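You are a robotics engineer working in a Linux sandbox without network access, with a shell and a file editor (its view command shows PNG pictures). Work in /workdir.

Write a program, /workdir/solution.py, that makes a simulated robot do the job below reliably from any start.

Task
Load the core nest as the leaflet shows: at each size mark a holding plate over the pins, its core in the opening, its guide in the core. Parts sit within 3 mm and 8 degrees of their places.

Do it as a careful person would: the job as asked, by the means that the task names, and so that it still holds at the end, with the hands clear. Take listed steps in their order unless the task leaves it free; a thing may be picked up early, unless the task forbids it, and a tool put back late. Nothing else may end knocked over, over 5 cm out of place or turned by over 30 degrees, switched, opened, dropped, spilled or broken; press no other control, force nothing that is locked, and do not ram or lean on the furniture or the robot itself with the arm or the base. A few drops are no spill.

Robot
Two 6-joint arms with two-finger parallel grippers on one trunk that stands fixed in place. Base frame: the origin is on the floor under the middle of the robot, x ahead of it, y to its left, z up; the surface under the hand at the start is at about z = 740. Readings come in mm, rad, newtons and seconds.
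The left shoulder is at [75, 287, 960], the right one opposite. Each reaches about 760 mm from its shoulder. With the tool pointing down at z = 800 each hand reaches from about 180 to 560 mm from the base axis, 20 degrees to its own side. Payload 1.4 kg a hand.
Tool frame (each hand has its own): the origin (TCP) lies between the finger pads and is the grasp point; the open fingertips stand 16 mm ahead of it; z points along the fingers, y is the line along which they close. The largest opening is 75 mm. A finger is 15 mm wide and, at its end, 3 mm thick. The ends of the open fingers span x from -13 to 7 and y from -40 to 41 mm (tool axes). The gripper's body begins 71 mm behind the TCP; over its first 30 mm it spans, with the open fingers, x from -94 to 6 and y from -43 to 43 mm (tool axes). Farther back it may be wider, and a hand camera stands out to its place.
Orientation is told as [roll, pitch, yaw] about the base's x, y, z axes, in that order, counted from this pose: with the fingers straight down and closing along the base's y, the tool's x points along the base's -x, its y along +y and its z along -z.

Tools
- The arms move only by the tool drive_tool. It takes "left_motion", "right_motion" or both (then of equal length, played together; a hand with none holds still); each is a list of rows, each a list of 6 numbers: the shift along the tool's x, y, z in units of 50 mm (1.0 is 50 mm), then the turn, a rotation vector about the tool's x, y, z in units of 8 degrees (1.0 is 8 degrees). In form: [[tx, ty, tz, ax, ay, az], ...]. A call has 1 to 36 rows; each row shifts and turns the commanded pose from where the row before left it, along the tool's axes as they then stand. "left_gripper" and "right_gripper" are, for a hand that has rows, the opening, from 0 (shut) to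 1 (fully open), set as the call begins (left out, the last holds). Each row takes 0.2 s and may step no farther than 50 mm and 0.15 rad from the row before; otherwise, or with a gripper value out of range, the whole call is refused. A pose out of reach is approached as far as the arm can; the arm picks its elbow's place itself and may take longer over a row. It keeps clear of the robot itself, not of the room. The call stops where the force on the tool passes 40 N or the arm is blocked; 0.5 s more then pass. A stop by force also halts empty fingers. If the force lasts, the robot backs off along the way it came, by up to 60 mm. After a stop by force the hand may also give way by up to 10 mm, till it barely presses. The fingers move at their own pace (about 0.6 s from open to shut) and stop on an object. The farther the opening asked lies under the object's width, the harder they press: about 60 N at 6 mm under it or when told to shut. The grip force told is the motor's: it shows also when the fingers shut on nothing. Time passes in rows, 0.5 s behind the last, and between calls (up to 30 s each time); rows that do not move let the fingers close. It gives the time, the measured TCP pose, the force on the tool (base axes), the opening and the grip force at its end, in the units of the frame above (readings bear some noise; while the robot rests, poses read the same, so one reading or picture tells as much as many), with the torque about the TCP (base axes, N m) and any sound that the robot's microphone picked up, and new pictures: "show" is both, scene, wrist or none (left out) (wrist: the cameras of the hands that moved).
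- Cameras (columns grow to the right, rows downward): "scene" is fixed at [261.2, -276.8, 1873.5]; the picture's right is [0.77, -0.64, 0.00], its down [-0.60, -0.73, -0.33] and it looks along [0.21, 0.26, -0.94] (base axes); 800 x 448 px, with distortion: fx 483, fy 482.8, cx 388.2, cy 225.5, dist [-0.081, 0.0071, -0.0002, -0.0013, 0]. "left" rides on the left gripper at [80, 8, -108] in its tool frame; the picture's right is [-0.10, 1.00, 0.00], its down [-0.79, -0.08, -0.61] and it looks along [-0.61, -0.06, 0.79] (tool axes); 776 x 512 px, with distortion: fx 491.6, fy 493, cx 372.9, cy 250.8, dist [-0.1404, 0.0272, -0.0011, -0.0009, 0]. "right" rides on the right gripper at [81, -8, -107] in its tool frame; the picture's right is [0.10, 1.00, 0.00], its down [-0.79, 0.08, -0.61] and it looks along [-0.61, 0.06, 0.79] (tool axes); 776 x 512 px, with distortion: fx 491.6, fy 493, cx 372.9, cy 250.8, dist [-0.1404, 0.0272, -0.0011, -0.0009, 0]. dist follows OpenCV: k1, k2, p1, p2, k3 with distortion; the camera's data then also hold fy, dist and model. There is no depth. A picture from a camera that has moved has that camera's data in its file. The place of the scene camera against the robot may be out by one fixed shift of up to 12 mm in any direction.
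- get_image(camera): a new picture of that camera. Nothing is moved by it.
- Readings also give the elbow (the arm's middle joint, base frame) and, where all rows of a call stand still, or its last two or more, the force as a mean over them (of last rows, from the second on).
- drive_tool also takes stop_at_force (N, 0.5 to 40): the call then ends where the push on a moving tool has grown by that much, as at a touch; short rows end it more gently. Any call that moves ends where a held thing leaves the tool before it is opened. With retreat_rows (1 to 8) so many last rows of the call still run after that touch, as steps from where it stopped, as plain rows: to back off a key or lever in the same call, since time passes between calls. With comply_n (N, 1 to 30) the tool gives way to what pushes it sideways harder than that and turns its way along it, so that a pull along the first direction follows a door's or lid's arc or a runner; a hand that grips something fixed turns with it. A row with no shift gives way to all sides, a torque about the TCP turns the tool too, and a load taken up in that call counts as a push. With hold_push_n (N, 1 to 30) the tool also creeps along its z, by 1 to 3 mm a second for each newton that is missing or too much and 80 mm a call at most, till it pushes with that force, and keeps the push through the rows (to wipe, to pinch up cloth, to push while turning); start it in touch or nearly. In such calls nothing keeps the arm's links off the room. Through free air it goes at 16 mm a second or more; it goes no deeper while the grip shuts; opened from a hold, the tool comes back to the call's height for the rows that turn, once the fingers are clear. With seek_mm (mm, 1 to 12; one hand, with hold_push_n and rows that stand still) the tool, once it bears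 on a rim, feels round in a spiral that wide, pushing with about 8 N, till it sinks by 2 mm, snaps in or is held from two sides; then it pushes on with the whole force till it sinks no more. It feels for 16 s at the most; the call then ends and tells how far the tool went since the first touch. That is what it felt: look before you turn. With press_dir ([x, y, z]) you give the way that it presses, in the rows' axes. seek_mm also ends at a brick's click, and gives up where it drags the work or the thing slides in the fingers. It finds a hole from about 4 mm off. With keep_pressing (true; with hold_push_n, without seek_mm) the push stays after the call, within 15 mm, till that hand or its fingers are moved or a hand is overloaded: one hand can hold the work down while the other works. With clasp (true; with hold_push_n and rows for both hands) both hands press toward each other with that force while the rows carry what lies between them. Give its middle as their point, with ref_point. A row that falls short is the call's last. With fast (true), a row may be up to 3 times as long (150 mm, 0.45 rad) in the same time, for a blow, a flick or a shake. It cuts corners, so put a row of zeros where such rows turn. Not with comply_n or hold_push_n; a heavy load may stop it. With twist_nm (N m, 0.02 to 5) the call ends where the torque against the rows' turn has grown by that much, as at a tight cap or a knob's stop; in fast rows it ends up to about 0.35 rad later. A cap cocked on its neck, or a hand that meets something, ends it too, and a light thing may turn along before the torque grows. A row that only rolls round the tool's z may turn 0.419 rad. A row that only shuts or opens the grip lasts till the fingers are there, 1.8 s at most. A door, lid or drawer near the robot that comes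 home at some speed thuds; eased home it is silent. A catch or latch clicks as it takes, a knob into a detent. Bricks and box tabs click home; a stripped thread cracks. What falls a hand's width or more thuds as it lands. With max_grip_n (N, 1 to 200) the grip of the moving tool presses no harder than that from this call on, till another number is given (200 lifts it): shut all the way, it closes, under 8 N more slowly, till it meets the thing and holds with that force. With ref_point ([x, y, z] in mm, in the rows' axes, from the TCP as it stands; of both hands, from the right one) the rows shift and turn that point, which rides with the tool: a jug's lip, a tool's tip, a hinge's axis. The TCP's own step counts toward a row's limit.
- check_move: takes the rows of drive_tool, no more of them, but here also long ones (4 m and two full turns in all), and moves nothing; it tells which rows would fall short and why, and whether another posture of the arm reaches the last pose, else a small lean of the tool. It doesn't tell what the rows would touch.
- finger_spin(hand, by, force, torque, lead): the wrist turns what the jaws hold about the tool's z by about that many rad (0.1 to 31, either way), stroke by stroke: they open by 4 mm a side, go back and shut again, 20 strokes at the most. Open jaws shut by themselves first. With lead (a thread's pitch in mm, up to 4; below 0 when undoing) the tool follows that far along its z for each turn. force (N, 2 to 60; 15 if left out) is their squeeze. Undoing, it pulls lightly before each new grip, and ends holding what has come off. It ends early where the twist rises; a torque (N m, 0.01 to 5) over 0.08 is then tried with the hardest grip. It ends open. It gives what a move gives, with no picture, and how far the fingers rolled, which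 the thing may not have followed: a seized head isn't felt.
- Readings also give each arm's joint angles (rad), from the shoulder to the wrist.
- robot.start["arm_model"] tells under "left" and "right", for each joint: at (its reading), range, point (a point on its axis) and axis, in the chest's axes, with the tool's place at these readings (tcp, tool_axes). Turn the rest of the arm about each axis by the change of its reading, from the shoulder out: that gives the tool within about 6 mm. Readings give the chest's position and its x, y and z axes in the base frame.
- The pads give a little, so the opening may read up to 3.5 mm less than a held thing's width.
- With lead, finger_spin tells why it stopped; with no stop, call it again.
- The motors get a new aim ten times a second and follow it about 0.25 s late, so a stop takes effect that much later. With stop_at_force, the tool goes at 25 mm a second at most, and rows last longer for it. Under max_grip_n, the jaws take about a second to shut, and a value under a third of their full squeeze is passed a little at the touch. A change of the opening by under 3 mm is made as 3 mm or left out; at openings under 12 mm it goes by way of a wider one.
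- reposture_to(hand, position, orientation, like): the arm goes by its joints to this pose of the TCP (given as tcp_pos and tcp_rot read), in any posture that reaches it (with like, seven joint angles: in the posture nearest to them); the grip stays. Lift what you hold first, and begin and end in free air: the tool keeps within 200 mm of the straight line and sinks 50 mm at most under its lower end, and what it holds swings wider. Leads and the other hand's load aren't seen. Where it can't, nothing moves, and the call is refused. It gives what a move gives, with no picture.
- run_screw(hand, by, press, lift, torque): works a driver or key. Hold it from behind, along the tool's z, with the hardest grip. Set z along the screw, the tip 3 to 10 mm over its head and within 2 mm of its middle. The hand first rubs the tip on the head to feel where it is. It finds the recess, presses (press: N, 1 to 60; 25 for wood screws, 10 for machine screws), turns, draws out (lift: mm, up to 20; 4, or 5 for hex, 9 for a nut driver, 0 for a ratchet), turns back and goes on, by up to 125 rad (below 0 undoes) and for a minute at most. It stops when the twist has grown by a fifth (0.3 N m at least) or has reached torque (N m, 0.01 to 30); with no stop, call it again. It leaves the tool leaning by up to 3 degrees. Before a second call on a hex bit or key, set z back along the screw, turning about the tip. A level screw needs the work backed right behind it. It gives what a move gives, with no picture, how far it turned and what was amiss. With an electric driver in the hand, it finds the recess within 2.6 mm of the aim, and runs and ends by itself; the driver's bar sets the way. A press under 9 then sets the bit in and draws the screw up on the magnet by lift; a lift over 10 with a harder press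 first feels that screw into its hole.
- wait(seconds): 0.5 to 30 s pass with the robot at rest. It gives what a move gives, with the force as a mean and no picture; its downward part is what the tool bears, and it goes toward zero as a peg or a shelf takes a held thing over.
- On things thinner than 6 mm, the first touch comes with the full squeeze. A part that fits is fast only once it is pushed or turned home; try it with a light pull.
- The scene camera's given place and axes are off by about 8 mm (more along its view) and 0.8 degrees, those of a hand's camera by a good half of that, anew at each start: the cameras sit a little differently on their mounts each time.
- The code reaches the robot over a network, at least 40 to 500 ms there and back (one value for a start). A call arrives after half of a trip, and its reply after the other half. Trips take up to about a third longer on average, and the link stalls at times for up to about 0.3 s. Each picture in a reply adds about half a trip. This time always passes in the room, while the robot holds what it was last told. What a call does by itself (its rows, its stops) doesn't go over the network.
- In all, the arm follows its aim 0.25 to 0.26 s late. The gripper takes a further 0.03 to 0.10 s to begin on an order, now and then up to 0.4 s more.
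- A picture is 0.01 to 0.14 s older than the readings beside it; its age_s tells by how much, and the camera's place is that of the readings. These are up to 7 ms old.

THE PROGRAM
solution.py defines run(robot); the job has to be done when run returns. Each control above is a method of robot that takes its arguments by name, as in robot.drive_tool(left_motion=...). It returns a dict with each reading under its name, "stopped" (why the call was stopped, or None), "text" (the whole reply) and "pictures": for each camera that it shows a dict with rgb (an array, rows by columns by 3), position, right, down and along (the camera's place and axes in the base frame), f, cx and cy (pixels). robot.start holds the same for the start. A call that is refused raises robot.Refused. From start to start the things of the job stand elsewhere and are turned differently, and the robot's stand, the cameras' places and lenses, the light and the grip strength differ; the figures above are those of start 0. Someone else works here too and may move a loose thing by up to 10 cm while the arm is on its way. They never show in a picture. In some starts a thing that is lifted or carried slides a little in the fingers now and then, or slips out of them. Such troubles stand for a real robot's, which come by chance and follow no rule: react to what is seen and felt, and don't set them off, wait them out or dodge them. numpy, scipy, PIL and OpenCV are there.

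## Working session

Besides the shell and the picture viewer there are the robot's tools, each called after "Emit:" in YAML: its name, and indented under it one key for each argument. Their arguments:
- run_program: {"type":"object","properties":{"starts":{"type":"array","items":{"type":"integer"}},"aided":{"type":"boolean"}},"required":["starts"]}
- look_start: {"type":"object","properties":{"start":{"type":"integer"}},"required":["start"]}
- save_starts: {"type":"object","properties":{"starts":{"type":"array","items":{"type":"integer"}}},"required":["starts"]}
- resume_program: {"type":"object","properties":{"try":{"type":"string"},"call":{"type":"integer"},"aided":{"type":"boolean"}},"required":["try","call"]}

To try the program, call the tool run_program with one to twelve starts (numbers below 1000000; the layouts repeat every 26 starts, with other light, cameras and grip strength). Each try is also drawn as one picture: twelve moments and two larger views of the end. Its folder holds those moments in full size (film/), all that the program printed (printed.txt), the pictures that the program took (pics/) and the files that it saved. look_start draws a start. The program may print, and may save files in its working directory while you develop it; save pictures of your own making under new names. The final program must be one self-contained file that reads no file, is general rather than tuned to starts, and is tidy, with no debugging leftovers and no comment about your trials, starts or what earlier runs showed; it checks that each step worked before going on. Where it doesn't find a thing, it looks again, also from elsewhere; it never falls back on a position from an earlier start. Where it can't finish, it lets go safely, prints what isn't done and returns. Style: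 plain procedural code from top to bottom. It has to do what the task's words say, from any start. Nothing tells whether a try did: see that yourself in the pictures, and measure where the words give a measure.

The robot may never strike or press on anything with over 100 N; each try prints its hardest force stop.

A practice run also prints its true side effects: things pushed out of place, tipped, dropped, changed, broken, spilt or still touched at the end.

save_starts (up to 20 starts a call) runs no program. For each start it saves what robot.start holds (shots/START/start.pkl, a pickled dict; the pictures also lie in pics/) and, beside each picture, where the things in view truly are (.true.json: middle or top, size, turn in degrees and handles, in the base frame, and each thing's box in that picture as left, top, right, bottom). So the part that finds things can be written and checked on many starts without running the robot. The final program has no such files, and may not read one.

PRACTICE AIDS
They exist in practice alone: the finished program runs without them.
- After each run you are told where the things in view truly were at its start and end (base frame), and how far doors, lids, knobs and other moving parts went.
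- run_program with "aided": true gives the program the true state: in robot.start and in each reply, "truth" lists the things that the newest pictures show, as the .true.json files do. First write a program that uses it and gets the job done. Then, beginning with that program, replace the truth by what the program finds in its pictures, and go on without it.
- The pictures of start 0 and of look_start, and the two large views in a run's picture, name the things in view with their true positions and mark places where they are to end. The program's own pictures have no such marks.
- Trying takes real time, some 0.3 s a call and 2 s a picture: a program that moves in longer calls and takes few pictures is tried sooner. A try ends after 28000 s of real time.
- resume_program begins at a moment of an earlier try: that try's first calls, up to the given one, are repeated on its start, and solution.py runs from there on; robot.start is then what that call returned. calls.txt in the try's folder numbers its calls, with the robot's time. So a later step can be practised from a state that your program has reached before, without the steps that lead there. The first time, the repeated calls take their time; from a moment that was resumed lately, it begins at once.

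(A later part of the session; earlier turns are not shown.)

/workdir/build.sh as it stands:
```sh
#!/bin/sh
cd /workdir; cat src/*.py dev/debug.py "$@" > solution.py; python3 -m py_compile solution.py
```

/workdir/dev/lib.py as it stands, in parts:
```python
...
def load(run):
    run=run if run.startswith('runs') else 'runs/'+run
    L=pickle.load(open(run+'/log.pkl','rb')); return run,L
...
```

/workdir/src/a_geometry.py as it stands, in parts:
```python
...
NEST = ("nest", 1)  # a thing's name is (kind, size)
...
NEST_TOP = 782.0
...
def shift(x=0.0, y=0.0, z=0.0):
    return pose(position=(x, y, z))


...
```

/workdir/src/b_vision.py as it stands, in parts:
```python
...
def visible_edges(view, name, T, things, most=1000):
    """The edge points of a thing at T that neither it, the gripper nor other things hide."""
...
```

View /workdir/runs/034_start252/film.png

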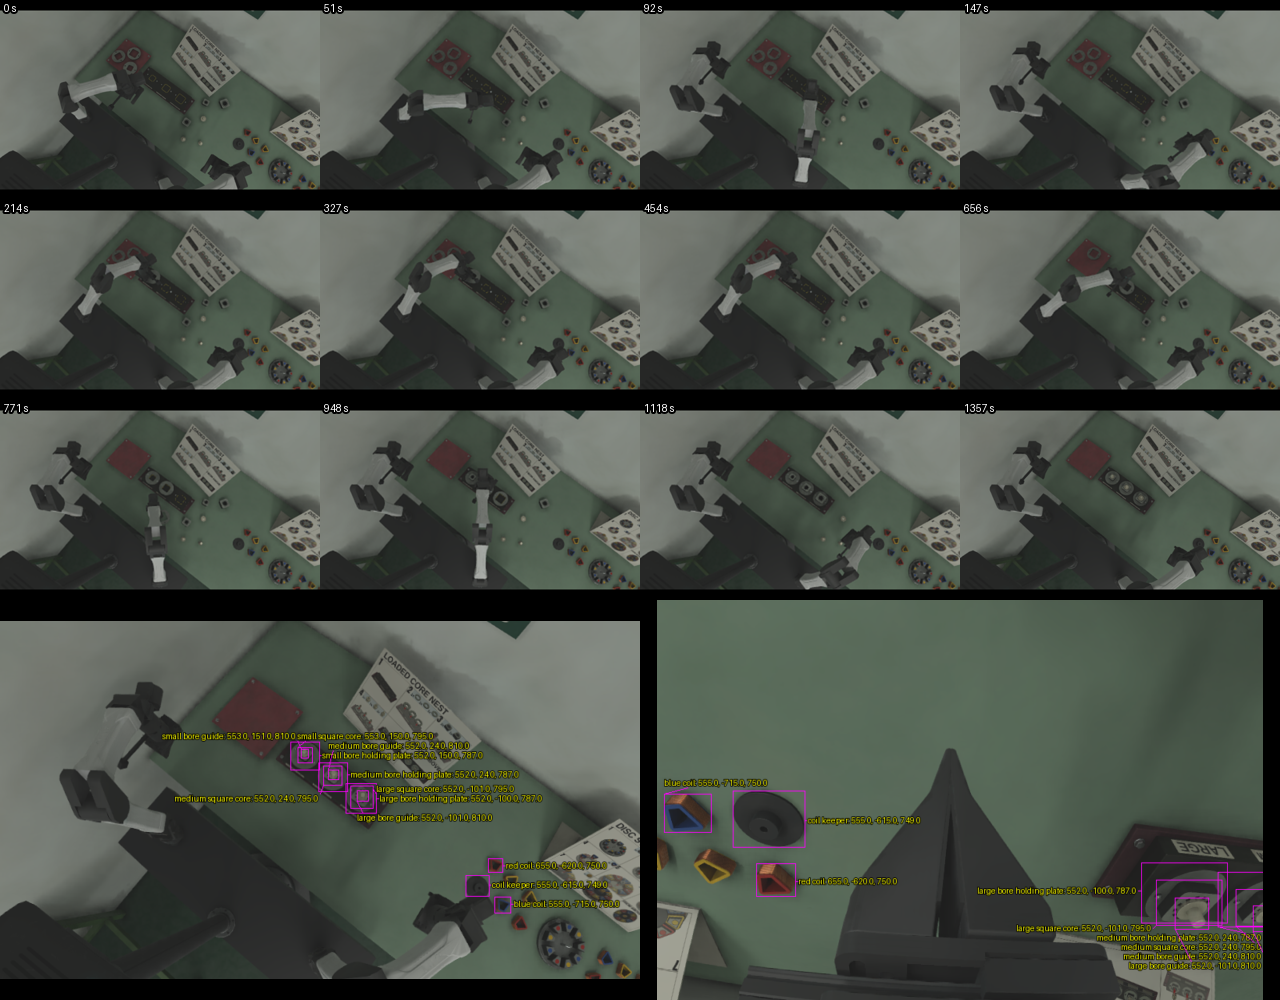

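```bash
cd /workdir && awk '{print $1,$2,$4}' runs/034_start252/calls.txt | awk 'BEGIN{p=""} {if($3=="get_image"||$3=="reposture_to"){printf "%s(%s)%s[%d] ", $1,$2,($3=="get_image"?"I":"R"),n; n=0} else if($3=="drive_tool") n++}' | fold -w 200 | head -14; ls runs/034_start252/pics | head -100 | tr '\n' ' '; cat dev/show.py
```

```text
1(0.9)R[0] 4(6.0)I[1] 5(7.3)R[0] 8(11.2)I[1] 11(18.4)I[1] 16(34.0)I[3] 19(40.1)I[1] 22(45.2)I[1] 25(52.3)I[1] 28(59.8)I[1] 31(65.4)I[1] 35(80.7)I[2] 39(88.1)I[1] 42(93.4)I[1] 45(98.2)I[1] 48(103.8)I[1
] 52(110.6)I[1] 55(116.9)I[1] 58(123.8)I[1] 61(129.9)I[1] 64(135.5)I[1] 67(140.3)I[1] 70(144.6)I[1] 73(148.7)I[1] 76(154.4)I[1] 79(160.4)I[1] 83(168.5)I[2] 86(174.7)I[1] 89(182.8)I[1] 92(186.7)I[1] 98
(196.0)I[4] 101(202.9)I[1] 104(206.3)I[1] 128(232.0)I[22] 131(236.0)I[1] 155(261.1)I[22] 158(265.1)I[1] 183(291.9)I[22] 186(295.9)I[1] 210(321.2)I[22] 213(325.4)I[1] 240(359.2)R[26] 243(367.4)I[1] 246
(381.4)I[1] 249(388.0)I[1] 252(391.9)I[1] 258(401.8)I[4] 261(410.1)I[1] 266(420.0)R[4] 268(421.5)I[0] 271(430.6)I[1] 274(434.5)I[1] 280(443.5)I[4] 284(451.8)I[1] 287(455.3)I[1] 311(480.6)I[22] 314(484
.4)I[1] 339(510.7)I[22] 342(514.8)I[1] 366(540.5)I[22] 369(543.9)I[1] 393(569.0)I[22] 396(572.6)I[1] 425(609.9)R[28] 428(618.0)I[1] 431(624.0)I[1] 434(627.8)I[1] 441(639.0)I[5] 444(646.4)I[1] 448(651.
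2)I[1] 472(676.6)I[22] 475(680.1)I[1] 487(697.5)R[11] 490(700.2)I[0] 494(710.5)I[1] 497(714.3)I[1] 503(723.6)I[4] 507(737.9)I[2] 512(747.3)R[4] 514(748.8)I[0] 518(763.1)I[2] 521(767.0)I[1] 528(777.6)I
[5] 531(783.7)I[1] 535(788.4)I[1] 551(810.3)R[15] 553(811.8)I[0] 556(821.3)I[1] 560(826.5)I[1] 566(835.8)I[4] 570(846.3)I[1] 575(855.5)R[4] 577(857.0)I[0] 581(870.1)I[2] 584(874.0)I[1] 590(882.9)I[4] 
593(889.4)I[1] 596(892.8)I[1] 608(909.4)R[11] 610(910.9)I[0] 614(922.5)I[2] 617(926.4)I[1] 623(935.5)I[4] 626(943.2)I[1] 630(948.2)I[2] 653(975.1)R[22] 655(976.5)I[0] 659(989.3)I[1] 666(1008.1)R[6] 66
9(1016.4)I[1] 672(1021.2)I[1] 675(1028.9)I[1] 679(1034.2)I[2] 685(1044.0)I[4] 688(1053.1)I[1] 693(1062.9)R[4] 695(1064.4)I[0] 698(1068.7)I[1] 701(1072.6)I[1] 707(1081.8)I[4] 710(1088.6)I[1] 713(1092.5
)I[1] 726(1109.5)R[12] 728(1110.9)I[0] 731(1119.7)I[1] 734(1123.5)I[1] 742(1135.7)I[5] 745(1142.5)I[1] 750(1151.9)R[4] 752(1153.4)I[0] 756(1167.4)I[2] 759(1171.5)I[1] 765(1180.8)I[4] 768(1187.7)I[1] 7
71(1191.2)I[1] 786(1212.3)R[14] 788(1213.8)I[0] 792(1224.2)I[2] 795(1228.4)I[1] 801(1238.5)I[4] 804(1246.6)I[1] 808(1251.5)I[1] 821(1269.7)R[12] 823(1271.2)I[0] 826(1277.5)I[1] 830(1282.8)I[1] 836(129
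2.1)I[4] 839(1297.7)I[1] 842(1301.4)I[1] 856(1322.0)R[13] 858(1323.5)I[0] 862(1334.6)I[2] 866(1340.1)I[1] 870(1352.4)I[2] 000_left.json 000_left.png 000_right.json 000_right.png 000_scene.json 000_scene.png 005_left.json 005_left.png 010_right.json 010_right.png 014_left.json 014_left.png 021_left.json 021_left.png 025_left.json 025_left.png 029_left.json 029_left.png 033_left.json 033_left.png 037_left.json 037_left.png 041_left.json 041_left.png 047_right.json 047_right.png 052_right.json 052_right.png 056_right.json 056_right.png 060_right.json 060_right.png 064_right.json 064_right.png 069_right.json 069_right.png 073_right.json 073_right.png 077_right.json 077_right.png 081_right.json 081_right.png 084_right.json 084_right.png 088_right.json 088_right.png 091_right.json 091_right.png 095_right.json 095_right.png 098_right.json 098_right.png 102_right.json 102_right.png 107_left.json 107_left.png 110_left.json 110_left.png 114_left.json 114_left.png 117_left.json 117_left.png 124_left.json 124_left.png 128_left.json 128_left.png 131_left.json 131_left.png 157_left.json 157_left.png 160_left.json 160_left.png 186_left.json 186_left.png 190_left.json 190_left.png 216_left.json 216_left.png 220_left.json 220_left.png 245_left.json 245_left.png 248_left.json 248_left.png 281_left.json 281_left.png 284_left.json 284_left.png 288_left.json 288_left.png 291_left.json 291_left.png 297_left.json 297_left.png 301_left.json 301_left.png 308_left.json 308_left.png 312_left.json 312_left.png # show.py run scale cols [box=l,t,r,b] calls...
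exec(open('/workdir/dev/lib.py').read())
run,L=load(sys.argv[1]); sc=int(sys.argv[2]); cols=int(sys.argv[3]); A=sys.argv[4:]; box=None; raw=False
if A[0].startswith('box='): box=[int(x) for x in A.pop(0)[4:].split(',')]
if A[0]=='raw': raw=A.pop(0)
ims=[]
for c in A:
    v=get_view(run,L,call=int(c)); ims.append(draw(v,[] if raw else last_fits(L,v.id,.3),sc,box))
tile(ims,cols,'tmp/a.png')
```

```bash
cd /workdir && ls runs/034_start252/pics/*.png | xargs -n1 basename | tr '\n' ' '; cat runs/034_start252/pics/131_left.json; cat dev/lib.py
```

```text
000_left.png 000_right.png 000_scene.png 005_left.png 010_right.png 014_left.png 021_left.png 025_left.png 029_left.png 033_left.png 037_left.png 041_left.png 047_right.png 052_right.png 056_right.png 060_right.png 064_right.png 069_right.png 073_right.png 077_right.png 081_right.png 084_right.png 088_right.png 091_right.png 095_right.png 098_right.png 102_right.png 107_left.png 110_left.png 114_left.png 117_left.png 124_left.png 128_left.png 131_left.png 157_left.png 160_left.png 186_left.png 190_left.png 216_left.png 220_left.png 245_left.png 248_left.png 281_left.png 284_left.png 288_left.png 291_left.png 297_left.png 301_left.png 308_left.png 312_left.png 315_left.png 321_left.png 325_left.png 329_left.png 354_left.png 357_left.png 383_left.png 386_left.png 411_left.png 414_left.png 439_left.png 442_left.png 475_left.png 479_left.png 482_left.png 489_left.png 492_left.png 496_left.png 521_left.png 524_left.png 540_left.png 544_left.png 547_left.png 553_left.png 558_left.png 565_left.png 569_right.png 572_right.png 580_right.png 583_right.png 587_right.png 606_right.png 609_right.png 613_right.png 619_right.png 623_right.png 631_right.png 635_left.png 638_left.png 644_left.png 647_left.png 650_left.png 665_left.png 669_right.png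 672_right.png 678_right.png 681_right.png 686_right.png 711_right.png 715_right.png 726_right.png 729_right.png 732_right.png 736_right.png 742_right.png 745_right.png 753_right.png 756_right.png 759_right.png 765_right.png 768_right.png 771_right.png 786_right.png 790_right.png 793_right.png 801_right.png 804_right.png 811_right.png 815_left.png 818_left.png 825_left.png 828_left.png 831_left.png 848_left.png 852_right.png 855_right.png 861_right.png 865_right.png 869_right.png 884_right.png 887_right.png 891_right.png 897_right.png 900_right.png 903_right.png 920_right.png 924_left.png 928_left.png 932_right.png {"position": [502.8, 67.4, 939.5], "right": [-0.9859, 0.167, -0.0119], "down": [0.1267, 0.7906, 0.5991], "along": [0.1095, 0.5891, -0.8006], "f": 491.6, "cx": 372.9, "cy": 250.8, "fy": 493.0, "dist": [-0.1404, 0.0272, -0.0011, -0.0009, 0], "model": "radial", "age_s": 0.108}import pickle,glob,sys,time,json,os
exec(''.join(open(f).read() for f in sorted(glob.glob('/workdir/src/*.py'))))
np.set_printoptions(precision=1, suppress=True, linewidth=200)
def load(run):
    run=run if run.startswith('runs') else 'runs/'+run
    L=pickle.load(open(run+'/log.pkl','rb')); return run,L
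def get_view(run,L,vid=None,call=None):
    for l in L:
        if l[0]=='view' and (l[1]==vid or l[2]==call): rec=l
    _,i,c,hand,pic,tool,mount,op=rec
    pic=dict(pic); shots=[l[1] for l in L if l[0]=='call' and (l[2]=='get_image' or l[3].get('show'))]
    files=[f for f in sorted(glob.glob(run+'/pics/*.png'),key=lambda f:int(os.path.basename(f).split('_')[0])) if '/000_' not in f]
    pic['rgb']=cv2.imread(files[shots.index(c)] if c else f'{run}/pics/000_{hand}.png')[...,::-1].copy()
    v=make_view(pic,tool,mount,op); v.id=i; v.call=c; v.hand=hand; return v
def draw(view,fits,scale=2,box=None,gain=None):
    im=view.picture['rgb'][...,::-1].astype(np.float32); im=np.clip(im*(gain or 170/np.percentile(im,85)),0,255).astype(np.uint8)
    im=cv2.resize(im,None,fx=scale,fy=scale,interpolation=cv2.INTER_CUBIC)
    for name,T,things,foot in fits:
        e=visible_edges(view,name,T,things)
        if not len(e): continue
        px,n,off,found=measure_edges(view,T,e,3)
        for p,o,f in zip(px,off,found):
            col=(0,255,0) if f and abs(o)<.7 else (0,200,255) if f else (0,0,255)
            cv2.circle(im,tuple(np.round((p+.5)*scale*16-8).astype(int)),int(16*1.2),col,-1,cv2.LINE_AA,4)
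    if box: im=im[box[1]*scale:box[3]*scale,box[0]*scale:box[2]*scale]
    im=im.copy(); cv2.putText(im,'call %d'%view.call,(5,15),0,0.5,(0,255,255),1)
    return im
def last_fits(L,vid,minq=0):
    F={}
    for l in L:
        if l[0]=='fit' and l[1]==vid and l[8]>=minq: F[l[2]]=(l[2],l[7],l[4],True)
    return list(F.values())
def tile(ims,cols,out):
    h=max(i.shape[0] for i in ims); w=max(i.shape[1] for i in ims)
    ims=[cv2.copyMakeBorder(i,0,h-i.shape[0],0,w-i.shape[1],0) for i in ims]
    while len(ims)%cols: ims.append(np.zeros_like(ims[0]))
    cv2.imwrite(out,np.vstack([np.hstack(ims[k:k+cols]) for k in range(0,len(ims),cols)]))
```

```bash
cd /workdir && cat > tmp/m.py <<'E'
import sys,cv2,numpy as np,glob
d=sys.argv[1]; cols=int(sys.argv[2]); sc=float(sys.argv[3])
ims=[]
for n in sys.argv[4:]:
    f=glob.glob(f'runs/{d}/pics/{int(n):03d}_*.png')[0]
    im=cv2.imread(f).astype(np.float32); im=np.clip(im*170/np.percentile(im,85),0,255).astype(np.uint8)
    im=cv2.resize(im,None,fx=sc,fy=sc,interpolation=cv2.INTER_AREA); cv2.putText(im,n,(5,15),0,0.6,(0,255,255),2); ims.append(im)
while len(ims)%cols: ims.append(np.zeros_like(ims[0]))
cv2.imwrite('tmp/a.png',np.vstack([np.hstack(ims[k:k+cols]) for k in range(0,len(ims),cols)]))
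E
python3 tmp/m.py 034_start252 3 0.65 117 124 131 160 248 281 284 291 301 312 329 475
```

```text
(no output)
```

View /workdir/tmp/a.png

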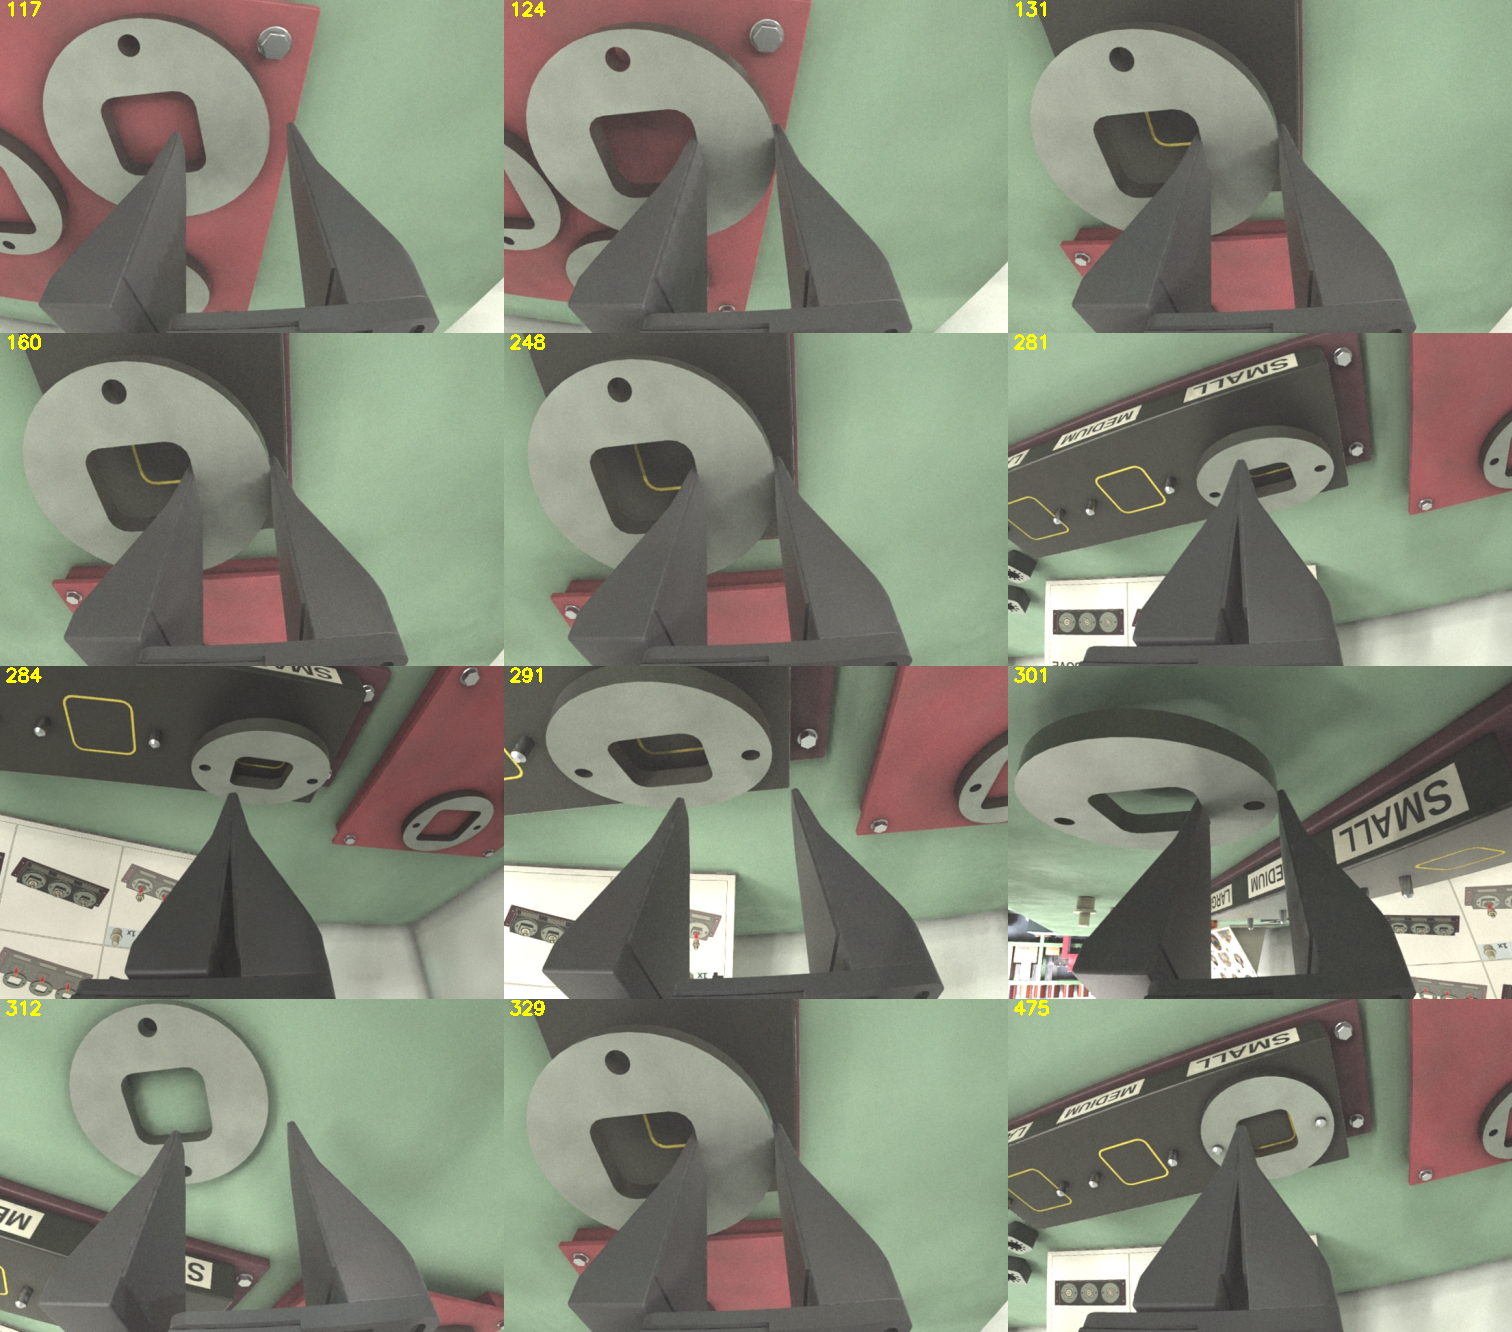

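```bash
cd /workdir && cp solution.py old/sol_034.py && ./build.sh
```

```text
(no output)
```

Emit:
run_program:
  starts: [252,259]

```text
start 252: the program ran to its end; ended at 1087 s after 663 calls; force stops 0; side effects: none; picture: runs/035_start252/film.png
truly, at the start (base frame, mm): small bore holding plate middle [514.0, 333.0, 773.0], turned -78.0 degrees; small square core middle [649.0, -259.0, 753.0], turned 100.0 degrees; small bore guide middle [393.0, -391.0, 762.0], turned 126.0 degrees; medium bore holding plate middle [535.0, 467.0, 773.0], turned -110.0 degrees; medium square core middle [450.0, -231.0, 753.0], turned 1.0 degrees; medium bore guide middle [343.0, -282.0, 762.0], turned -83.0 degrees; large bore holding plate middle [625.0, 388.0, 773.0], turned -84.0 degrees; large square core middle [727.0, -372.0, 753.0], turned -123.0 degrees; large bore guide middle [542.0, -312.0, 762.0], turned 127.0 degrees; coil keeper middle [555.0, -615.0, 749.0], turned -90.0 degrees; blue coil middle [555.0, -715.0, 750.0], turned 16.0 degrees
truly, at the end (base frame, mm): small bore holding plate middle [552.0, 150.0, 787.0], turned -90.0 degrees; small square core middle [552.0, 150.0, 795.0], turned -180.0 degrees; small bore guide middle [552.0, 151.0, 810.0], turned -163.0 degrees; medium bore holding plate middle [552.0, 25.0, 787.0], turned -90.0 degrees; medium square core middle [553.0, 25.0, 795.0], turned 0.0 degrees; medium bore guide middle [553.0, 25.0, 810.0], turned -102.0 degrees; large bore holding plate middle [552.0, -100.0, 787.0], turned -90.0 degrees; large square core middle [553.0, -101.0, 795.0], turned -90.0 degrees; large bore guide middle [553.0, -101.0, 810.0], turned 152.0 degrees; coil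 keeper middle [555.0, -615.0, 749.0], turned -90.0 degrees; blue coil middle [555.0, -715.0, 750.0], turned 16.0 degrees; red coil middle [655.0, -620.0, 750.0], turned 16.0 degrees
[130] NOT LOWERED 20 q 0.84/117 q 0.00/24 base [-0.  0.  0.] end [-1.1  0.2 12.8] F [-9.3, 2.0, 3.4]
[158] NOT LOWERED 20 q 0.82/117 q 0.00/21 base [-0.7 -0.9  0. ] end [ 1.6 -0.6 15.4] F [2.7, -0.9, 1.1]
[185] NOT LOWERED 20 q 0.82/116 q 0.00/24 base [-0.  0.  0.] end [ 0.7 -1.4 14.4] F [4.9, -1.0, 2.8]
[212] NOT LOWERED 20 q 0.83/115 q 0.00/22 base [0.8 0.9 0. ] end [ 1.2 -0.7 15.3] F [3.9, -2.0, 0.0]
[298] NOT SEEN ('plate', 2) 20 q 0.04/138
[298] PICK FAILED 37.0
[663] END cpu 36

start 259: the program ran to its end; ended at 864 s after 560 calls; force stops 0; side effects: none; picture: runs/035_start259/film.png
truly, at the start (base frame, mm): small bore holding plate middle [464.0, 283.0, 773.0], turned -78.0 degrees; small square core middle [460.0, -391.0, 753.0], turned 154.0 degrees; small bore guide middle [411.0, -468.0, 762.0], turned -70.0 degrees; medium bore holding plate middle [480.0, 437.0, 773.0], turned -120.0 degrees; medium square core middle [516.0, -299.0, 753.0], turned -99.0 degrees; medium bore guide middle [363.0, -219.0, 762.0], turned -131.0 degrees; large bore holding plate middle [584.0, 370.0, 773.0], turned -62.0 degrees; large square core middle [703.0, -307.0, 753.0], turned 145.0 degrees; large bore guide middle [376.0, -308.0, 762.0], turned -153.0 degrees
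truly, at the end (base frame, mm): small bore holding plate middle [502.0, 99.0, 787.0], turned -90.0 degrees; small square core middle [503.0, 100.0, 795.0], turned 180.0 degrees; small bore guide middle [503.0, 100.0, 810.0], turned -126.0 degrees; medium bore holding plate middle [502.0, -26.0, 787.0], turned 90.0 degrees; medium square core middle [501.0, -26.0, 795.0], turned -90.0 degrees; medium bore guide middle [501.0, -26.0, 810.0], turned -115.0 degrees; large bore holding plate middle [502.0, -150.0, 787.0], turned -90.0 degrees; large square core middle [502.0, -150.0, 795.0], turned -180.0 degrees; large bore guide middle [502.0, -150.0, 810.0], turned 135.0 degrees; coil keeper middle [505.0, -665.0, 749.0], turned -90.0 degrees; blue coil middle [505.0, -765.0, 750.0], turned 16.0 degrees
[165] NOTE drive_tool ['stopped in row 9 (left hand): the held thing left the tool; the commanded pose is now the measured one']
[165] ! mishap left ('plate', 2) 0.0 stopped in row 9 (left hand): the held thing left the tool; the commanded pose is now the measured 
[458] NOT LOWERED 10 q 0.66/65 q 0.99/86 base [ 1.3 -1.8  0.5] end [ 2.2 -0.2 12.9] F [1.9, -2.3, 13.1]
[560] END cpu 29
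```

```bash
cd /workdir && sed -n 1,45p runs/035_start252/notes.txt | cut -c1-220; cat > tmp/ps.py <<'E'
import re,glob,collections
rows=[]
for f in sorted(glob.glob('runs/03[0-9]_*/notes.txt')+glob.glob('runs/02[5-9]_*/notes.txt')):
    plan=None; first=True
    for l in open(f):
        m=re.search(r"PLAN \('(\w+)', (\d)\) \('(\w+)', (-?\d+), (\w+)",l)
        if m: plan=m.groups(); first=True
        m=re.search(r'(NOT LOWERED|lowered) (\d+) q ([\d.]+)/(\d+) q ([\d.]+)/(\d+)',l)
        if m and plan:
            rows.append((f.split('/')[1],plan,first,m.group(1)=='lowered',int(m.group(2)),float(m.group(5)),int(m.group(6)))); first=False
for kind in('plate','core','guide'):
    R=[r for r in rows if r[1][0]==kind and r[2]]
    print(kind,len(R),'first-try ok',sum(r[3] for r in R))
R=[r for r in rows if r[1][0]=='plate' and r[2]]
for lo,hi in((0,25),(25,40),(40,60),(60,80),(80,110),(110,150),(150,999)):
    S=[r for r in R if lo<=r[6]<hi]; print(lo,hi,len(S),sum(r[3] for r in S),collections.Counter((r[1][1],r[1][2]) for r in S))
for r in rows:
    if r[1][0]=='plate' and (r[6]<40 or r[5]<0.5): print(r)
E
python3 tmp/ps.py
```

```text
[4 6s] fingers left [ 74.3  11.1 -97.2] 0.66
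[4 6s] fingers left [ 74.3  11.1 -97.4] 0.75
[8 11s] fingers right [  80.1   -7.9 -108.3] 0.77
[8 11s] fingers right [  80.    -7.9 -108.3] 0.74
[31 65s] calibrated left 6 worst 2.9 rms [0.7 0.3 0.9] errors [ 1.8 28.8  2.6] [-3.7  0.   0.8 -0.7  0.1 -0.2 -0.1 -3.7] [-0.9 -2.4 -2.1] nest [554.9  13.2]
[36 81s] waited 2
[43 93s] waited 2
[52 109s] calibrated right 6 worst 2.4 rms [0.6 0.6 0.3] errors [22.6 31.7 -0.9] [-5.4  0.2 -0.4  5.1 -1.4 -0.1 -0.2 -4.7] [ 1.2 -3.   0.7] nest [554.9  13.2]
[55 115s] spotted ('core', 0) [ 623.8 -281.4  741.9] yaw 6.2 tilt 0.1 q 1.00/85
[55 115s] spotted ('guide', 2) [ 513.7 -326.1  741.7] yaw 0.0 tilt 0.2 q 0.84/86
[59 123s] waited 2
[59 123s] spotted ('core', 1) [ 425.9 -237.3  742.3] yaw -3.3 tilt 0.1 q 1.00/145
[59 123s] spotted ('guide', 0) [ 356.8 -391.8  745.1] yaw 0.0 tilt 0.4 q 0.80/76
[62 130s] spotted ('core', 2) [ 695.1 -395.4  739.5] yaw 52.7 tilt 0.2 q 0.97/145
[75 150s] waited 2
[81 161s] spotted ('guide', 1) [ 314.6 -278.2  742. ] yaw 0.0 tilt 0.1 q 0.83/82
[85 170s] spotted ('plate', 0) [534.1 325.5 767.2] yaw 97.6 tilt 0.5 q 0.95/151
[85 170s] spotted ('plate', 1) [565.  457.9 767.9] yaw 65.3 tilt 0.5 q 0.98/170
[88 176s] spotted ('plate', 2) [650.  373.4 768.1] yaw 91.9 tilt 0.5 q 0.97/146
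[88 176s] PLAN ('plate', 0) ('left', 0, True, array([563.9, 138.9])) 0.0s
[102 201s]   picked 30.0 [-0.8  0.2  0.3] [ 0.2 -0.7 -0.3] q 0.95/115
[105 207s] HELD SHIFTED [-0.1 -0.   2.7] [-0.3 -0.3 -0.2] q 0.82/117
[130 234s] NOT LOWERED 20 q 0.84/117 q 0.00/24 base [-0.  0.  0.] end [-1.1  0.2 12.8] F [-9.3, 2.0, 3.4]
[130 234s]      path -3.2,0.9,4 -2.0,-0.4,1 -1.0,0.5,-1 -0.7,0.8,-0 -0.9,-0.3,-1 -0.8,0.5,-1 -1.0,-0.0,-1 -1.0,0.0,-1 -1.4,-0.7,-1 -1.0,-0.0,-1 -1.0,-0.2,-1 -0.9,-0.1,-2 -0.6,0.7,-2 -0.8,0.4,-2 -0.8,0.3,-2 -0.9,-0.1,-2 -
[134 239s] waited 2
[158 264s] NOT LOWERED 20 q 0.82/117 q 0.00/21 base [-0.7 -0.9  0. ] end [ 1.6 -0.6 15.4] F [2.7, -0.9, 1.1]
[158 264s]      path 1.6,0.7,13 0.8,0.3,11 0.5,0.3,9 0.3,0.2,7 0.2,0.0,5 -0.1,0.3,3 0.2,0.3,3 1.7,-1.1,3 1.7,-1.0,2 1.3,-0.6,1 1.3,-0.5,1 1.5,-0.3,0 1.4,-1.1,1 1.3,-1.3,1 1.3,-1.2,1 1.4,-0.7,1 1.7,0.2,1 1.5,-0.1,1 1.4,-0
[185 294s] NOT LOWERED 20 q 0.82/116 q 0.00/24 base [-0.  0.  0.] end [ 0.7 -1.4 14.4] F [4.9, -1.0, 2.8]
[185 294s]      path -0.1,0.2,8 0.1,0.2,4 0.3,-0.1,2 0.8,-0.3,0 0.9,-0.2,0 0.9,-0.2,0 0.9,-0.2,0 0.8,-0.6,0 0.9,-1.1,-0 1.0,-0.9,-0 1.1,-0.6,-1 1.0,-1.1,-1 1.2,-0.3,-1 1.2,-0.5,-1 1.2,-0.5,-1 1.1,-0.7,-1 1.1,-0.7,-1 1.2,
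[212 322s] NOT LOWERED 20 q 0.83/115 q 0.00/22 base [0.8 0.9 0. ] end [ 1.2 -0.7 15.3] F [3.9, -2.0, 0.0]
[212 322s]      path -1.0,-1.3,8 -1.0,-0.6,4 -0.6,-0.3,1 0.5,-0.5,0 1.5,-0.8,0 1.6,-0.8,0 1.7,-1.1,0 1.5,-1.1,0 1.4,-1.1,0 1.4,-1.1,0 1.3,-1.0,0 1.3,-0.9,0 1.5,-0.7,0 1.4,-0.7,0 1.5,-0.7,0 1.4,-0.7,0 1.4,-0.6,0 1.3,-0.6,
[227 341s]   lowered 8 q 0.82/114 q 0.00/24 base [-3.4  1.2  0.7] end [-0.3 -1.7 -0.7] F [-0.3, 0.1, -0.4]
[227 341s]      path -0.4,0.3,8 -0.4,0.3,4 0.9,-0.5,3 1.6,-0.5,1 0.3,-0.5,-2 0.3,-0.3,-2 -0.5,-1.2,-6 -0.3,-1.7,-16
[233 349s] SEATED ('plate', 0) [0.  0.2 0.8] tilt 0.1 q 0.82/138 q 0.89/55
[233 349s] PLAN ('plate', 1) ('left', 24, True, array([554.9,  13.2])) 0.1s
[245 372s]   picked 26.0 [-0.1  0.6 -0.2] [-0.1  0.8 -0.2] q 0.93/135
[265 397s]   lowered 13 q 0.71/135 q 0.75/106 base [-0.8  0.2  1.1] end [-0.6  0.6  0.1] F [-0.4, -0.1, -1.0]
[265 397s]      path -0.7,-0.1,8 -1.2,-0.6,5 -0.4,0.2,3 -0.6,-0.8,1 -0.3,-0.4,-1 -0.5,-0.7,-2 0.0,0.2,-2 -0.6,-0.8,-2 0.1,-0.1,-2 -0.3,-0.5,-2 0.0,0.3,-3 -0.3,-0.1,-3 -0.6,0.6,-15
[271 406s] SEATED ('plate', 1) [-0.4 -0.8  1.4] tilt 0.3 q 0.85/144 q 0.81/163
[271 406s] PLAN ('plate', 2) ('left', 28, False, array([373.1, -74. ])) 2.3s
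[283 428s]   picked 21.9 [-0.1  0.9  0.1] [ 0.1  0.6 -0.3] q 0.84/133
[287 442s] HELD SHIFTED [2.3 0.1 3.6] [-1.   0.1  0.5] q 0.82/140
[294 453s] PLAN ('plate', 2) ('right', 0, True, array([ 545.8, -112.5])) 0.0s
[298 467s] lost ('plate', 2) [372.7 -80.  743.2] yaw 55.6 tilt 0.0
[298 467s] NOT SEEN ('plate', 2) 20 q 0.04/138
plate 202 first-try ok 188
core 201 first-try ok 199
guide 200 first-try ok 197
0 25 5 4 Counter({('0', 'left'): 5})
25 40 33 33 Counter({('0', 'left'): 17, ('2', 'right'): 7, ('1', 'right'): 6, ('2', 'left'): 2, ('1', 'left'): 1})
40 60 107 105 Counter({('2', 'right'): 56, ('0', 'left'): 30, ('1', 'right'): 16, ('1', 'left'): 3, ('2', 'left'): 2})
60 80 28 26 Counter({('0', 'left'): 15, ('1', 'left'): 12, ('1', 'right'): 1})
80 110 11 11 Counter({('1', 'left'): 11})
110 150 15 6 Counter({('1', 'left'): 13, ('1', 'right'): 2})
150 999 3 3 Counter({('1', 'left'): 3})
('025_start63', ('plate', '2', 'right', '0', 'True'), True, True, 8, 0.77, 39)
('025_start80', ('plate', '2', 'right', '0', 'True'), True, True, 8, 0.88, 32)
('025_start90', ('plate', '0', 'left', '0', 'True'), True, True, 10, 0.94, 35)
('025_start94', ('plate', '2', 'right', '0', 'True'), True, True, 9, 0.82, 38)
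('025_start96', ('plate', '0', 'left', '0', 'True'), True, True, 8, 0.97, 36)
('026_start136', ('plate', '2', 'right', '0', 'True'), True, True, 10, 0.79, 39)
('026_start137', ('plate', '2', 'right', '0', 'True'), True, True, 9, 0.92, 36)
('026_start143', ('plate', '0', 'left', '0', 'True'), True, True, 8, 0.82, 39)
('026_start145', ('plate', '1', 'right', '0', 'True'), True, True, 9, 0.85, 33)
('026_start145', ('plate', '2', 'right', '0', 'True'), True, True, 8, 0.83, 36)
('027_start155', ('plate', '0', 'left', '0', 'True'), True, True, 8, 0.97, 33)
('027_start158', ('plate', '0', 'left', '0', 'True'), True, True, 10, 0.94, 31)
('027_start159', ('plate', '0', 'left', '0', 'True'), True, True, 8, 0.97, 39)
('027_start163', ('plate', '0', 'left', '0', 'True'), True, True, 8, 0.95, 38)
('027_start168', ('plate', '0', 'left', '0', 'True'), True, True, 8, 0.0, 23)
('027_start168', ('plate', '2', 'left', '0', 'True'), True, True, 6, 0.97, 39)
('027_start174', ('plate', '0', 'left', '0', 'True'), True, True, 13, 1.0, 25)
('027_start175', ('plate', '1', 'right', '0', 'True'), True, True, 12, 0.97, 37)
('031_start192', ('plate', '0', 'left', '0', 'True'), True, True, 8, 0.88, 26)
('032_start209', ('plate', '0', 'left', '0', 'True'), True, True, 13, 0.95, 38)
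('032_start212', ('plate', '0', 'left', '0', 'True'), True, True, 9, 1.0, 35)
('032_start216', ('plate', '0', 'left', '0', 'True'), True, True, 12, 0.97, 37)
('032_start220', ('plate', '0', 'left', '0', 'True'), True, True, 12, 0.96, 27)
('032_start221', ('plate', '0', 'left', '0', 'True'), True, True, 9, 0.0, 24)
('032_start226', ('plate', '0', 'left', '0', 'True'), True, True, 10, 1.0, 27)
('033_start240', ('plate', '0', 'left', '0', 'True'), True, True, 8, 0.92, 39)
('033_start240', ('plate', '1', 'right', '0', 'True'), True, True, 10, 0.94, 33)
('033_start241', ('plate', '1', 'right', '0', 'True'), True, True, 14, 0.74, 39)
('033_start242', ('plate', '0', 'left', '0', 'True'), True, True, 8, 0.97, 33)
('033_start242', ('plate', '2', 'right', '0', 'True'), True, True, 8, 0.97, 36)
('033_start243', ('plate', '0', 'left', '0', 'True'), True, True, 9, 0.95, 38)
('033_start244', ('plate', '0', 'left', '0', 'True'), True, True, 7, 0.0, 22)
('033_start245', ('plate', '1', 'right', '0', 'True'), True, True, 9, 0.97, 35)
('033_start246', ('plate', '0', 'left', '0', 'True'), True, True, 9, 0.0, 19)
('033_start246', ('plate', '1', 'left', '8', 'True'), True, True, 8, 0.93, 29)
('033_start246', ('plate', '2', 'left', '4', 'True'), True, True, 8, 0.94, 33)
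('033_start249', ('plate', '1', 'right', '0', 'True'), True, True, 12, 0.93, 30)
('035_start252', ('plate', '0', 'left', '0', 'True'), True, False, 20, 0.0, 24)
('035_start252', ('plate', '0', 'left', '0', 'True'), False, False, 20, 0.0, 21)
('035_start252', ('plate', '0', 'left', '0', 'True'), False, False, 20, 0.0, 24)
('035_start252', ('plate', '0', 'left', '0', 'True'), False, False, 20, 0.0, 22)
('035_start252', ('plate', '0', 'left', '0', 'True'), False, True, 8, 0.0, 24)
```

```bash
cd /workdir && cat > tmp/vh.py <<'E'
exec(open('/workdir/dev/lib.py').read())
for r in sorted(glob.glob('runs/03[2-5]_*')):
    if not os.path.exists(r+'/log.pkl'): continue
    run,L=load(r)
    V={l[1]:l for l in L if l[0]=='view'}
    done=set()
    for l in L:
        if l[0]=='fit' and l[2]==NEST and l[9]<30 and len(l[4])>3:
            held=[n for n,T in l[4].items() if n[0]=='plate' and T[2,3]>NEST_TOP+18]
            if not held or held[0] in done: continue
            done.add(held[0])
            _,i,c,hand,pic,tool,mount,op=V[l[1]]
            out=[]
            h0=l[4][held[0]][2,3]-NEST_TOP-15
            for h in (11,17,27,45,60,80,100,120):
                S=shift(z=h-h0)
                v=SimpleNamespace(picture=pic,yellow=np.zeros((512,776)),tool=S@tool,camera=S@tool@mount,opening=op)
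                th=dict(l[4]); th[held[0]]=S@th[held[0]]
                out.append(len(visible_edges(v,NEST,l[3],th)))
            print(r,held[0],hand,'h %.0f'%h0,l[9],out)
E
OMP_NUM_THREADS=1 python3 tmp/vh.py; cat > tmp/ps2.py <<'E'
exec(open('tmp/ps.py').read().split('for kind in')[0])
seq=[]
for r in rows:
    if r[2]: seq.append([r])
    else: seq[-1].append(r)
for s in seq:
    if len(s)>1 or int(s[0][1][3])>16 and s[0][1][0]=='plate': print(s[0][0],s[0][1][:4],[(r[3],r[4],r[6]) for r in s])
E
python3 tmp/ps2.py
```

```text
runs/032_start220 ('plate', 0) left h 21 22 [26, 25, 28, 35, 44, 56, 65, 102]
runs/032_start221 ('plate', 0) left h 15 24 [25, 24, 32, 40, 45, 62, 68, 117]
runs/032_start226 ('plate', 0) left h 16 27 [27, 28, 26, 37, 46, 51, 68, 104]
runs/033_start244 ('plate', 0) left h 27 29 [26, 24, 28, 35, 42, 52, 63, 101]
runs/033_start246 ('plate', 0) left h 25 21 [23, 23, 22, 23, 29, 27, 45, 97]
runs/033_start246 ('plate', 1) left h 18 29 [24, 28, 29, 54, 66, 68, 63, 100]
runs/035_start252 ('plate', 0) left h 22 22 [24, 23, 23, 35, 38, 39, 56, 97]
025_start80 ('plate', '0', 'left', '4') [(False, 20, 71), (True, 8, 69)]
025_start81 ('plate', '0', 'left', '0') [(False, 20, 52), (True, 9, 58)]
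025_start86 ('plate', '1', 'left', '20') [(True, 7, 77)]
025_start90 ('plate', '2', 'left', '4') [(False, 20, 45), (True, 14, 43)]
025_start94 ('plate', '1', 'left', '20') [(True, 13, 55)]
025_start96 ('plate', '1', 'left', '24') [(True, 11, 72)]
025_start97 ('plate', '0', 'left', '24') [(True, 11, 40)]
026_start126 ('plate', '1', 'left', '20') [(True, 6, 81)]
026_start129 ('plate', '1', 'left', '16') [(False, 20, 78), (False, 20, 77), (False, 20, 69), (False, 20, 74), (False, 20, 73)]
026_start134 ('plate', '1', 'left', '20') [(True, 8, 83)]
027_start157 ('plate', '1', 'left', '20') [(False, 20, 114), (True, 11, 115)]
027_start164 ('plate', '1', 'left', '20') [(False, 20, 126), (True, 6, 128)]
027_start169 ('plate', '1', 'left', '16') [(False, 20, 119), (False, 20, 122), (True, 7, 109)]
027_start174 ('plate', '1', 'left', '24') [(False, 20, 110), (False, 20, 130), (True, 15, 131)]
027_start175 ('plate', '0', 'left', '24') [(True, 9, 44)]
031_start186 ('plate', '1', 'left', '20') [(False, 20, 134), (False, 20, 129), (False, 20, 130), (True, 11, 136)]
032_start209 ('plate', '1', 'left', '20') [(False, 20, 141), (True, 8, 150)]
032_start212 ('plate', '1', 'left', '20') [(True, 7, 131)]
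032_start216 ('plate', '1', 'left', '20') [(True, 11, 130)]
032_start221 ('guide', '0', 'left', '0') [(False, 10, 99), (False, 10, 101), (True, 8, 97)]
032_start226 ('plate', '1', 'left', '24') [(False, 20, 143), (True, 12, 145)]
032_start226 ('core', '1', 'right', '32') [(False, 20, 113), (True, 7, 115)]
032_start227 ('plate', '0', 'left', '24') [(True, 14, 58)]
033_start241 ('guide', '0', 'left', '0') [(False, 20, 100), (True, 11, 88)]
033_start242 ('plate', '1', 'left', '20') [(False, 20, 149), (True, 7, 145)]
033_start243 ('core', '0', 'left', '0') [(False, 20, 71), (True, 6, 74)]
033_start248 ('plate', '1', 'left', '16') [(False, 20, 132), (True, 11, 136)]
033_start250 ('plate', '1', 'left', '20') [(True, 17, 63)]
035_start252 ('plate', '0', 'left', '0') [(False, 20, 24), (False, 20, 21), (False, 20, 24), (False, 20, 22), (True, 8, 24)]
035_start252 ('plate', '1', 'left', '24') [(True, 13, 106)]
035_start259 ('guide', '0', 'left', '0') [(False, 10, 86), (True, 8, 96)]
```

```bash
cd /workdir && cat tmp/t4.py | head -30; ls shots | head -40 | tr '\n' ' '
```

```text
exec(open('/workdir/dev/lib.py').read())
sys.path.insert(0,'tmp'); from lay import truth
SH={11:-100,15:-100,2:-50,6:-50,7:-50,19:-50,13:50,18:50,10:100,23:100,12:200}
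def world(i):
    rb=SimpleNamespace(start=pickle.load(open(f'shots/{i}/start.pkl','rb')))
    job=SimpleNamespace(arms=[make_arm(rb,h) for h in HANDS],things={NEST:flat((503+50*(i in(18,19)),-28+SH.get(i,0),780),-90*DEG)})
    for n,t in truth(i).items():
        w=n.split()
        if w[0] in SIZES: job.things[(w[-1],SIZES.index(w[0]))]=flat((*t['centre'][:2],t['foot_top_z'][0]),t['yaw']*DEG)
    for k,sg in ((0,-1),(1,1)): job.arms[k].keep_off=np.array([270,job.things[NEST][1,3]+sg*450])
    return job
if __name__=='__main__':
  for i in (map(int,sys.argv[1:]) if sys.argv[1:] else range(26)):
    job=world(i); out=[]; t=time.time()
    for k in KINDS:
        for s in range(3):
            n=(k,s); txt=k[0]+str(s)+':'
            for step in range(7):
                p=choose_transfer(job,n,36*DEG)
                if p is None and k=='core':
                    d=plan_drag(job,n)
                    if d:
                        txt+='D%d/%d>'%(round(np.arccos(-d.hook[2,2])/DEG),round(np.arctan2(*-d.way[1::-1])/DEG)); job.things[n]=shift(*d.way*.85)@job.things[n]; continue
                p=p or choose_transfer(job,n,56*DEG)
                if p is None: txt+='NONE'; break
                txt+='%s%d'%(p.arm.hand[0],round(p.lean/DEG)); job.things[n]=p.end
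                if p.seating: break
                txt+='>'
            job.things[n]=seat_of(job,n); out.append(txt)
    print(i,' '.join(out),'%.0fs'%(time.time()-t),flush=True)
0 1 10 11 12 13 14 15 16 17 18 19 2 20 21 22 23 24 25 26 27 28 29 3 30 31 32 33 34 35 36 37 38 39 4 5 6 7 8 9 
```

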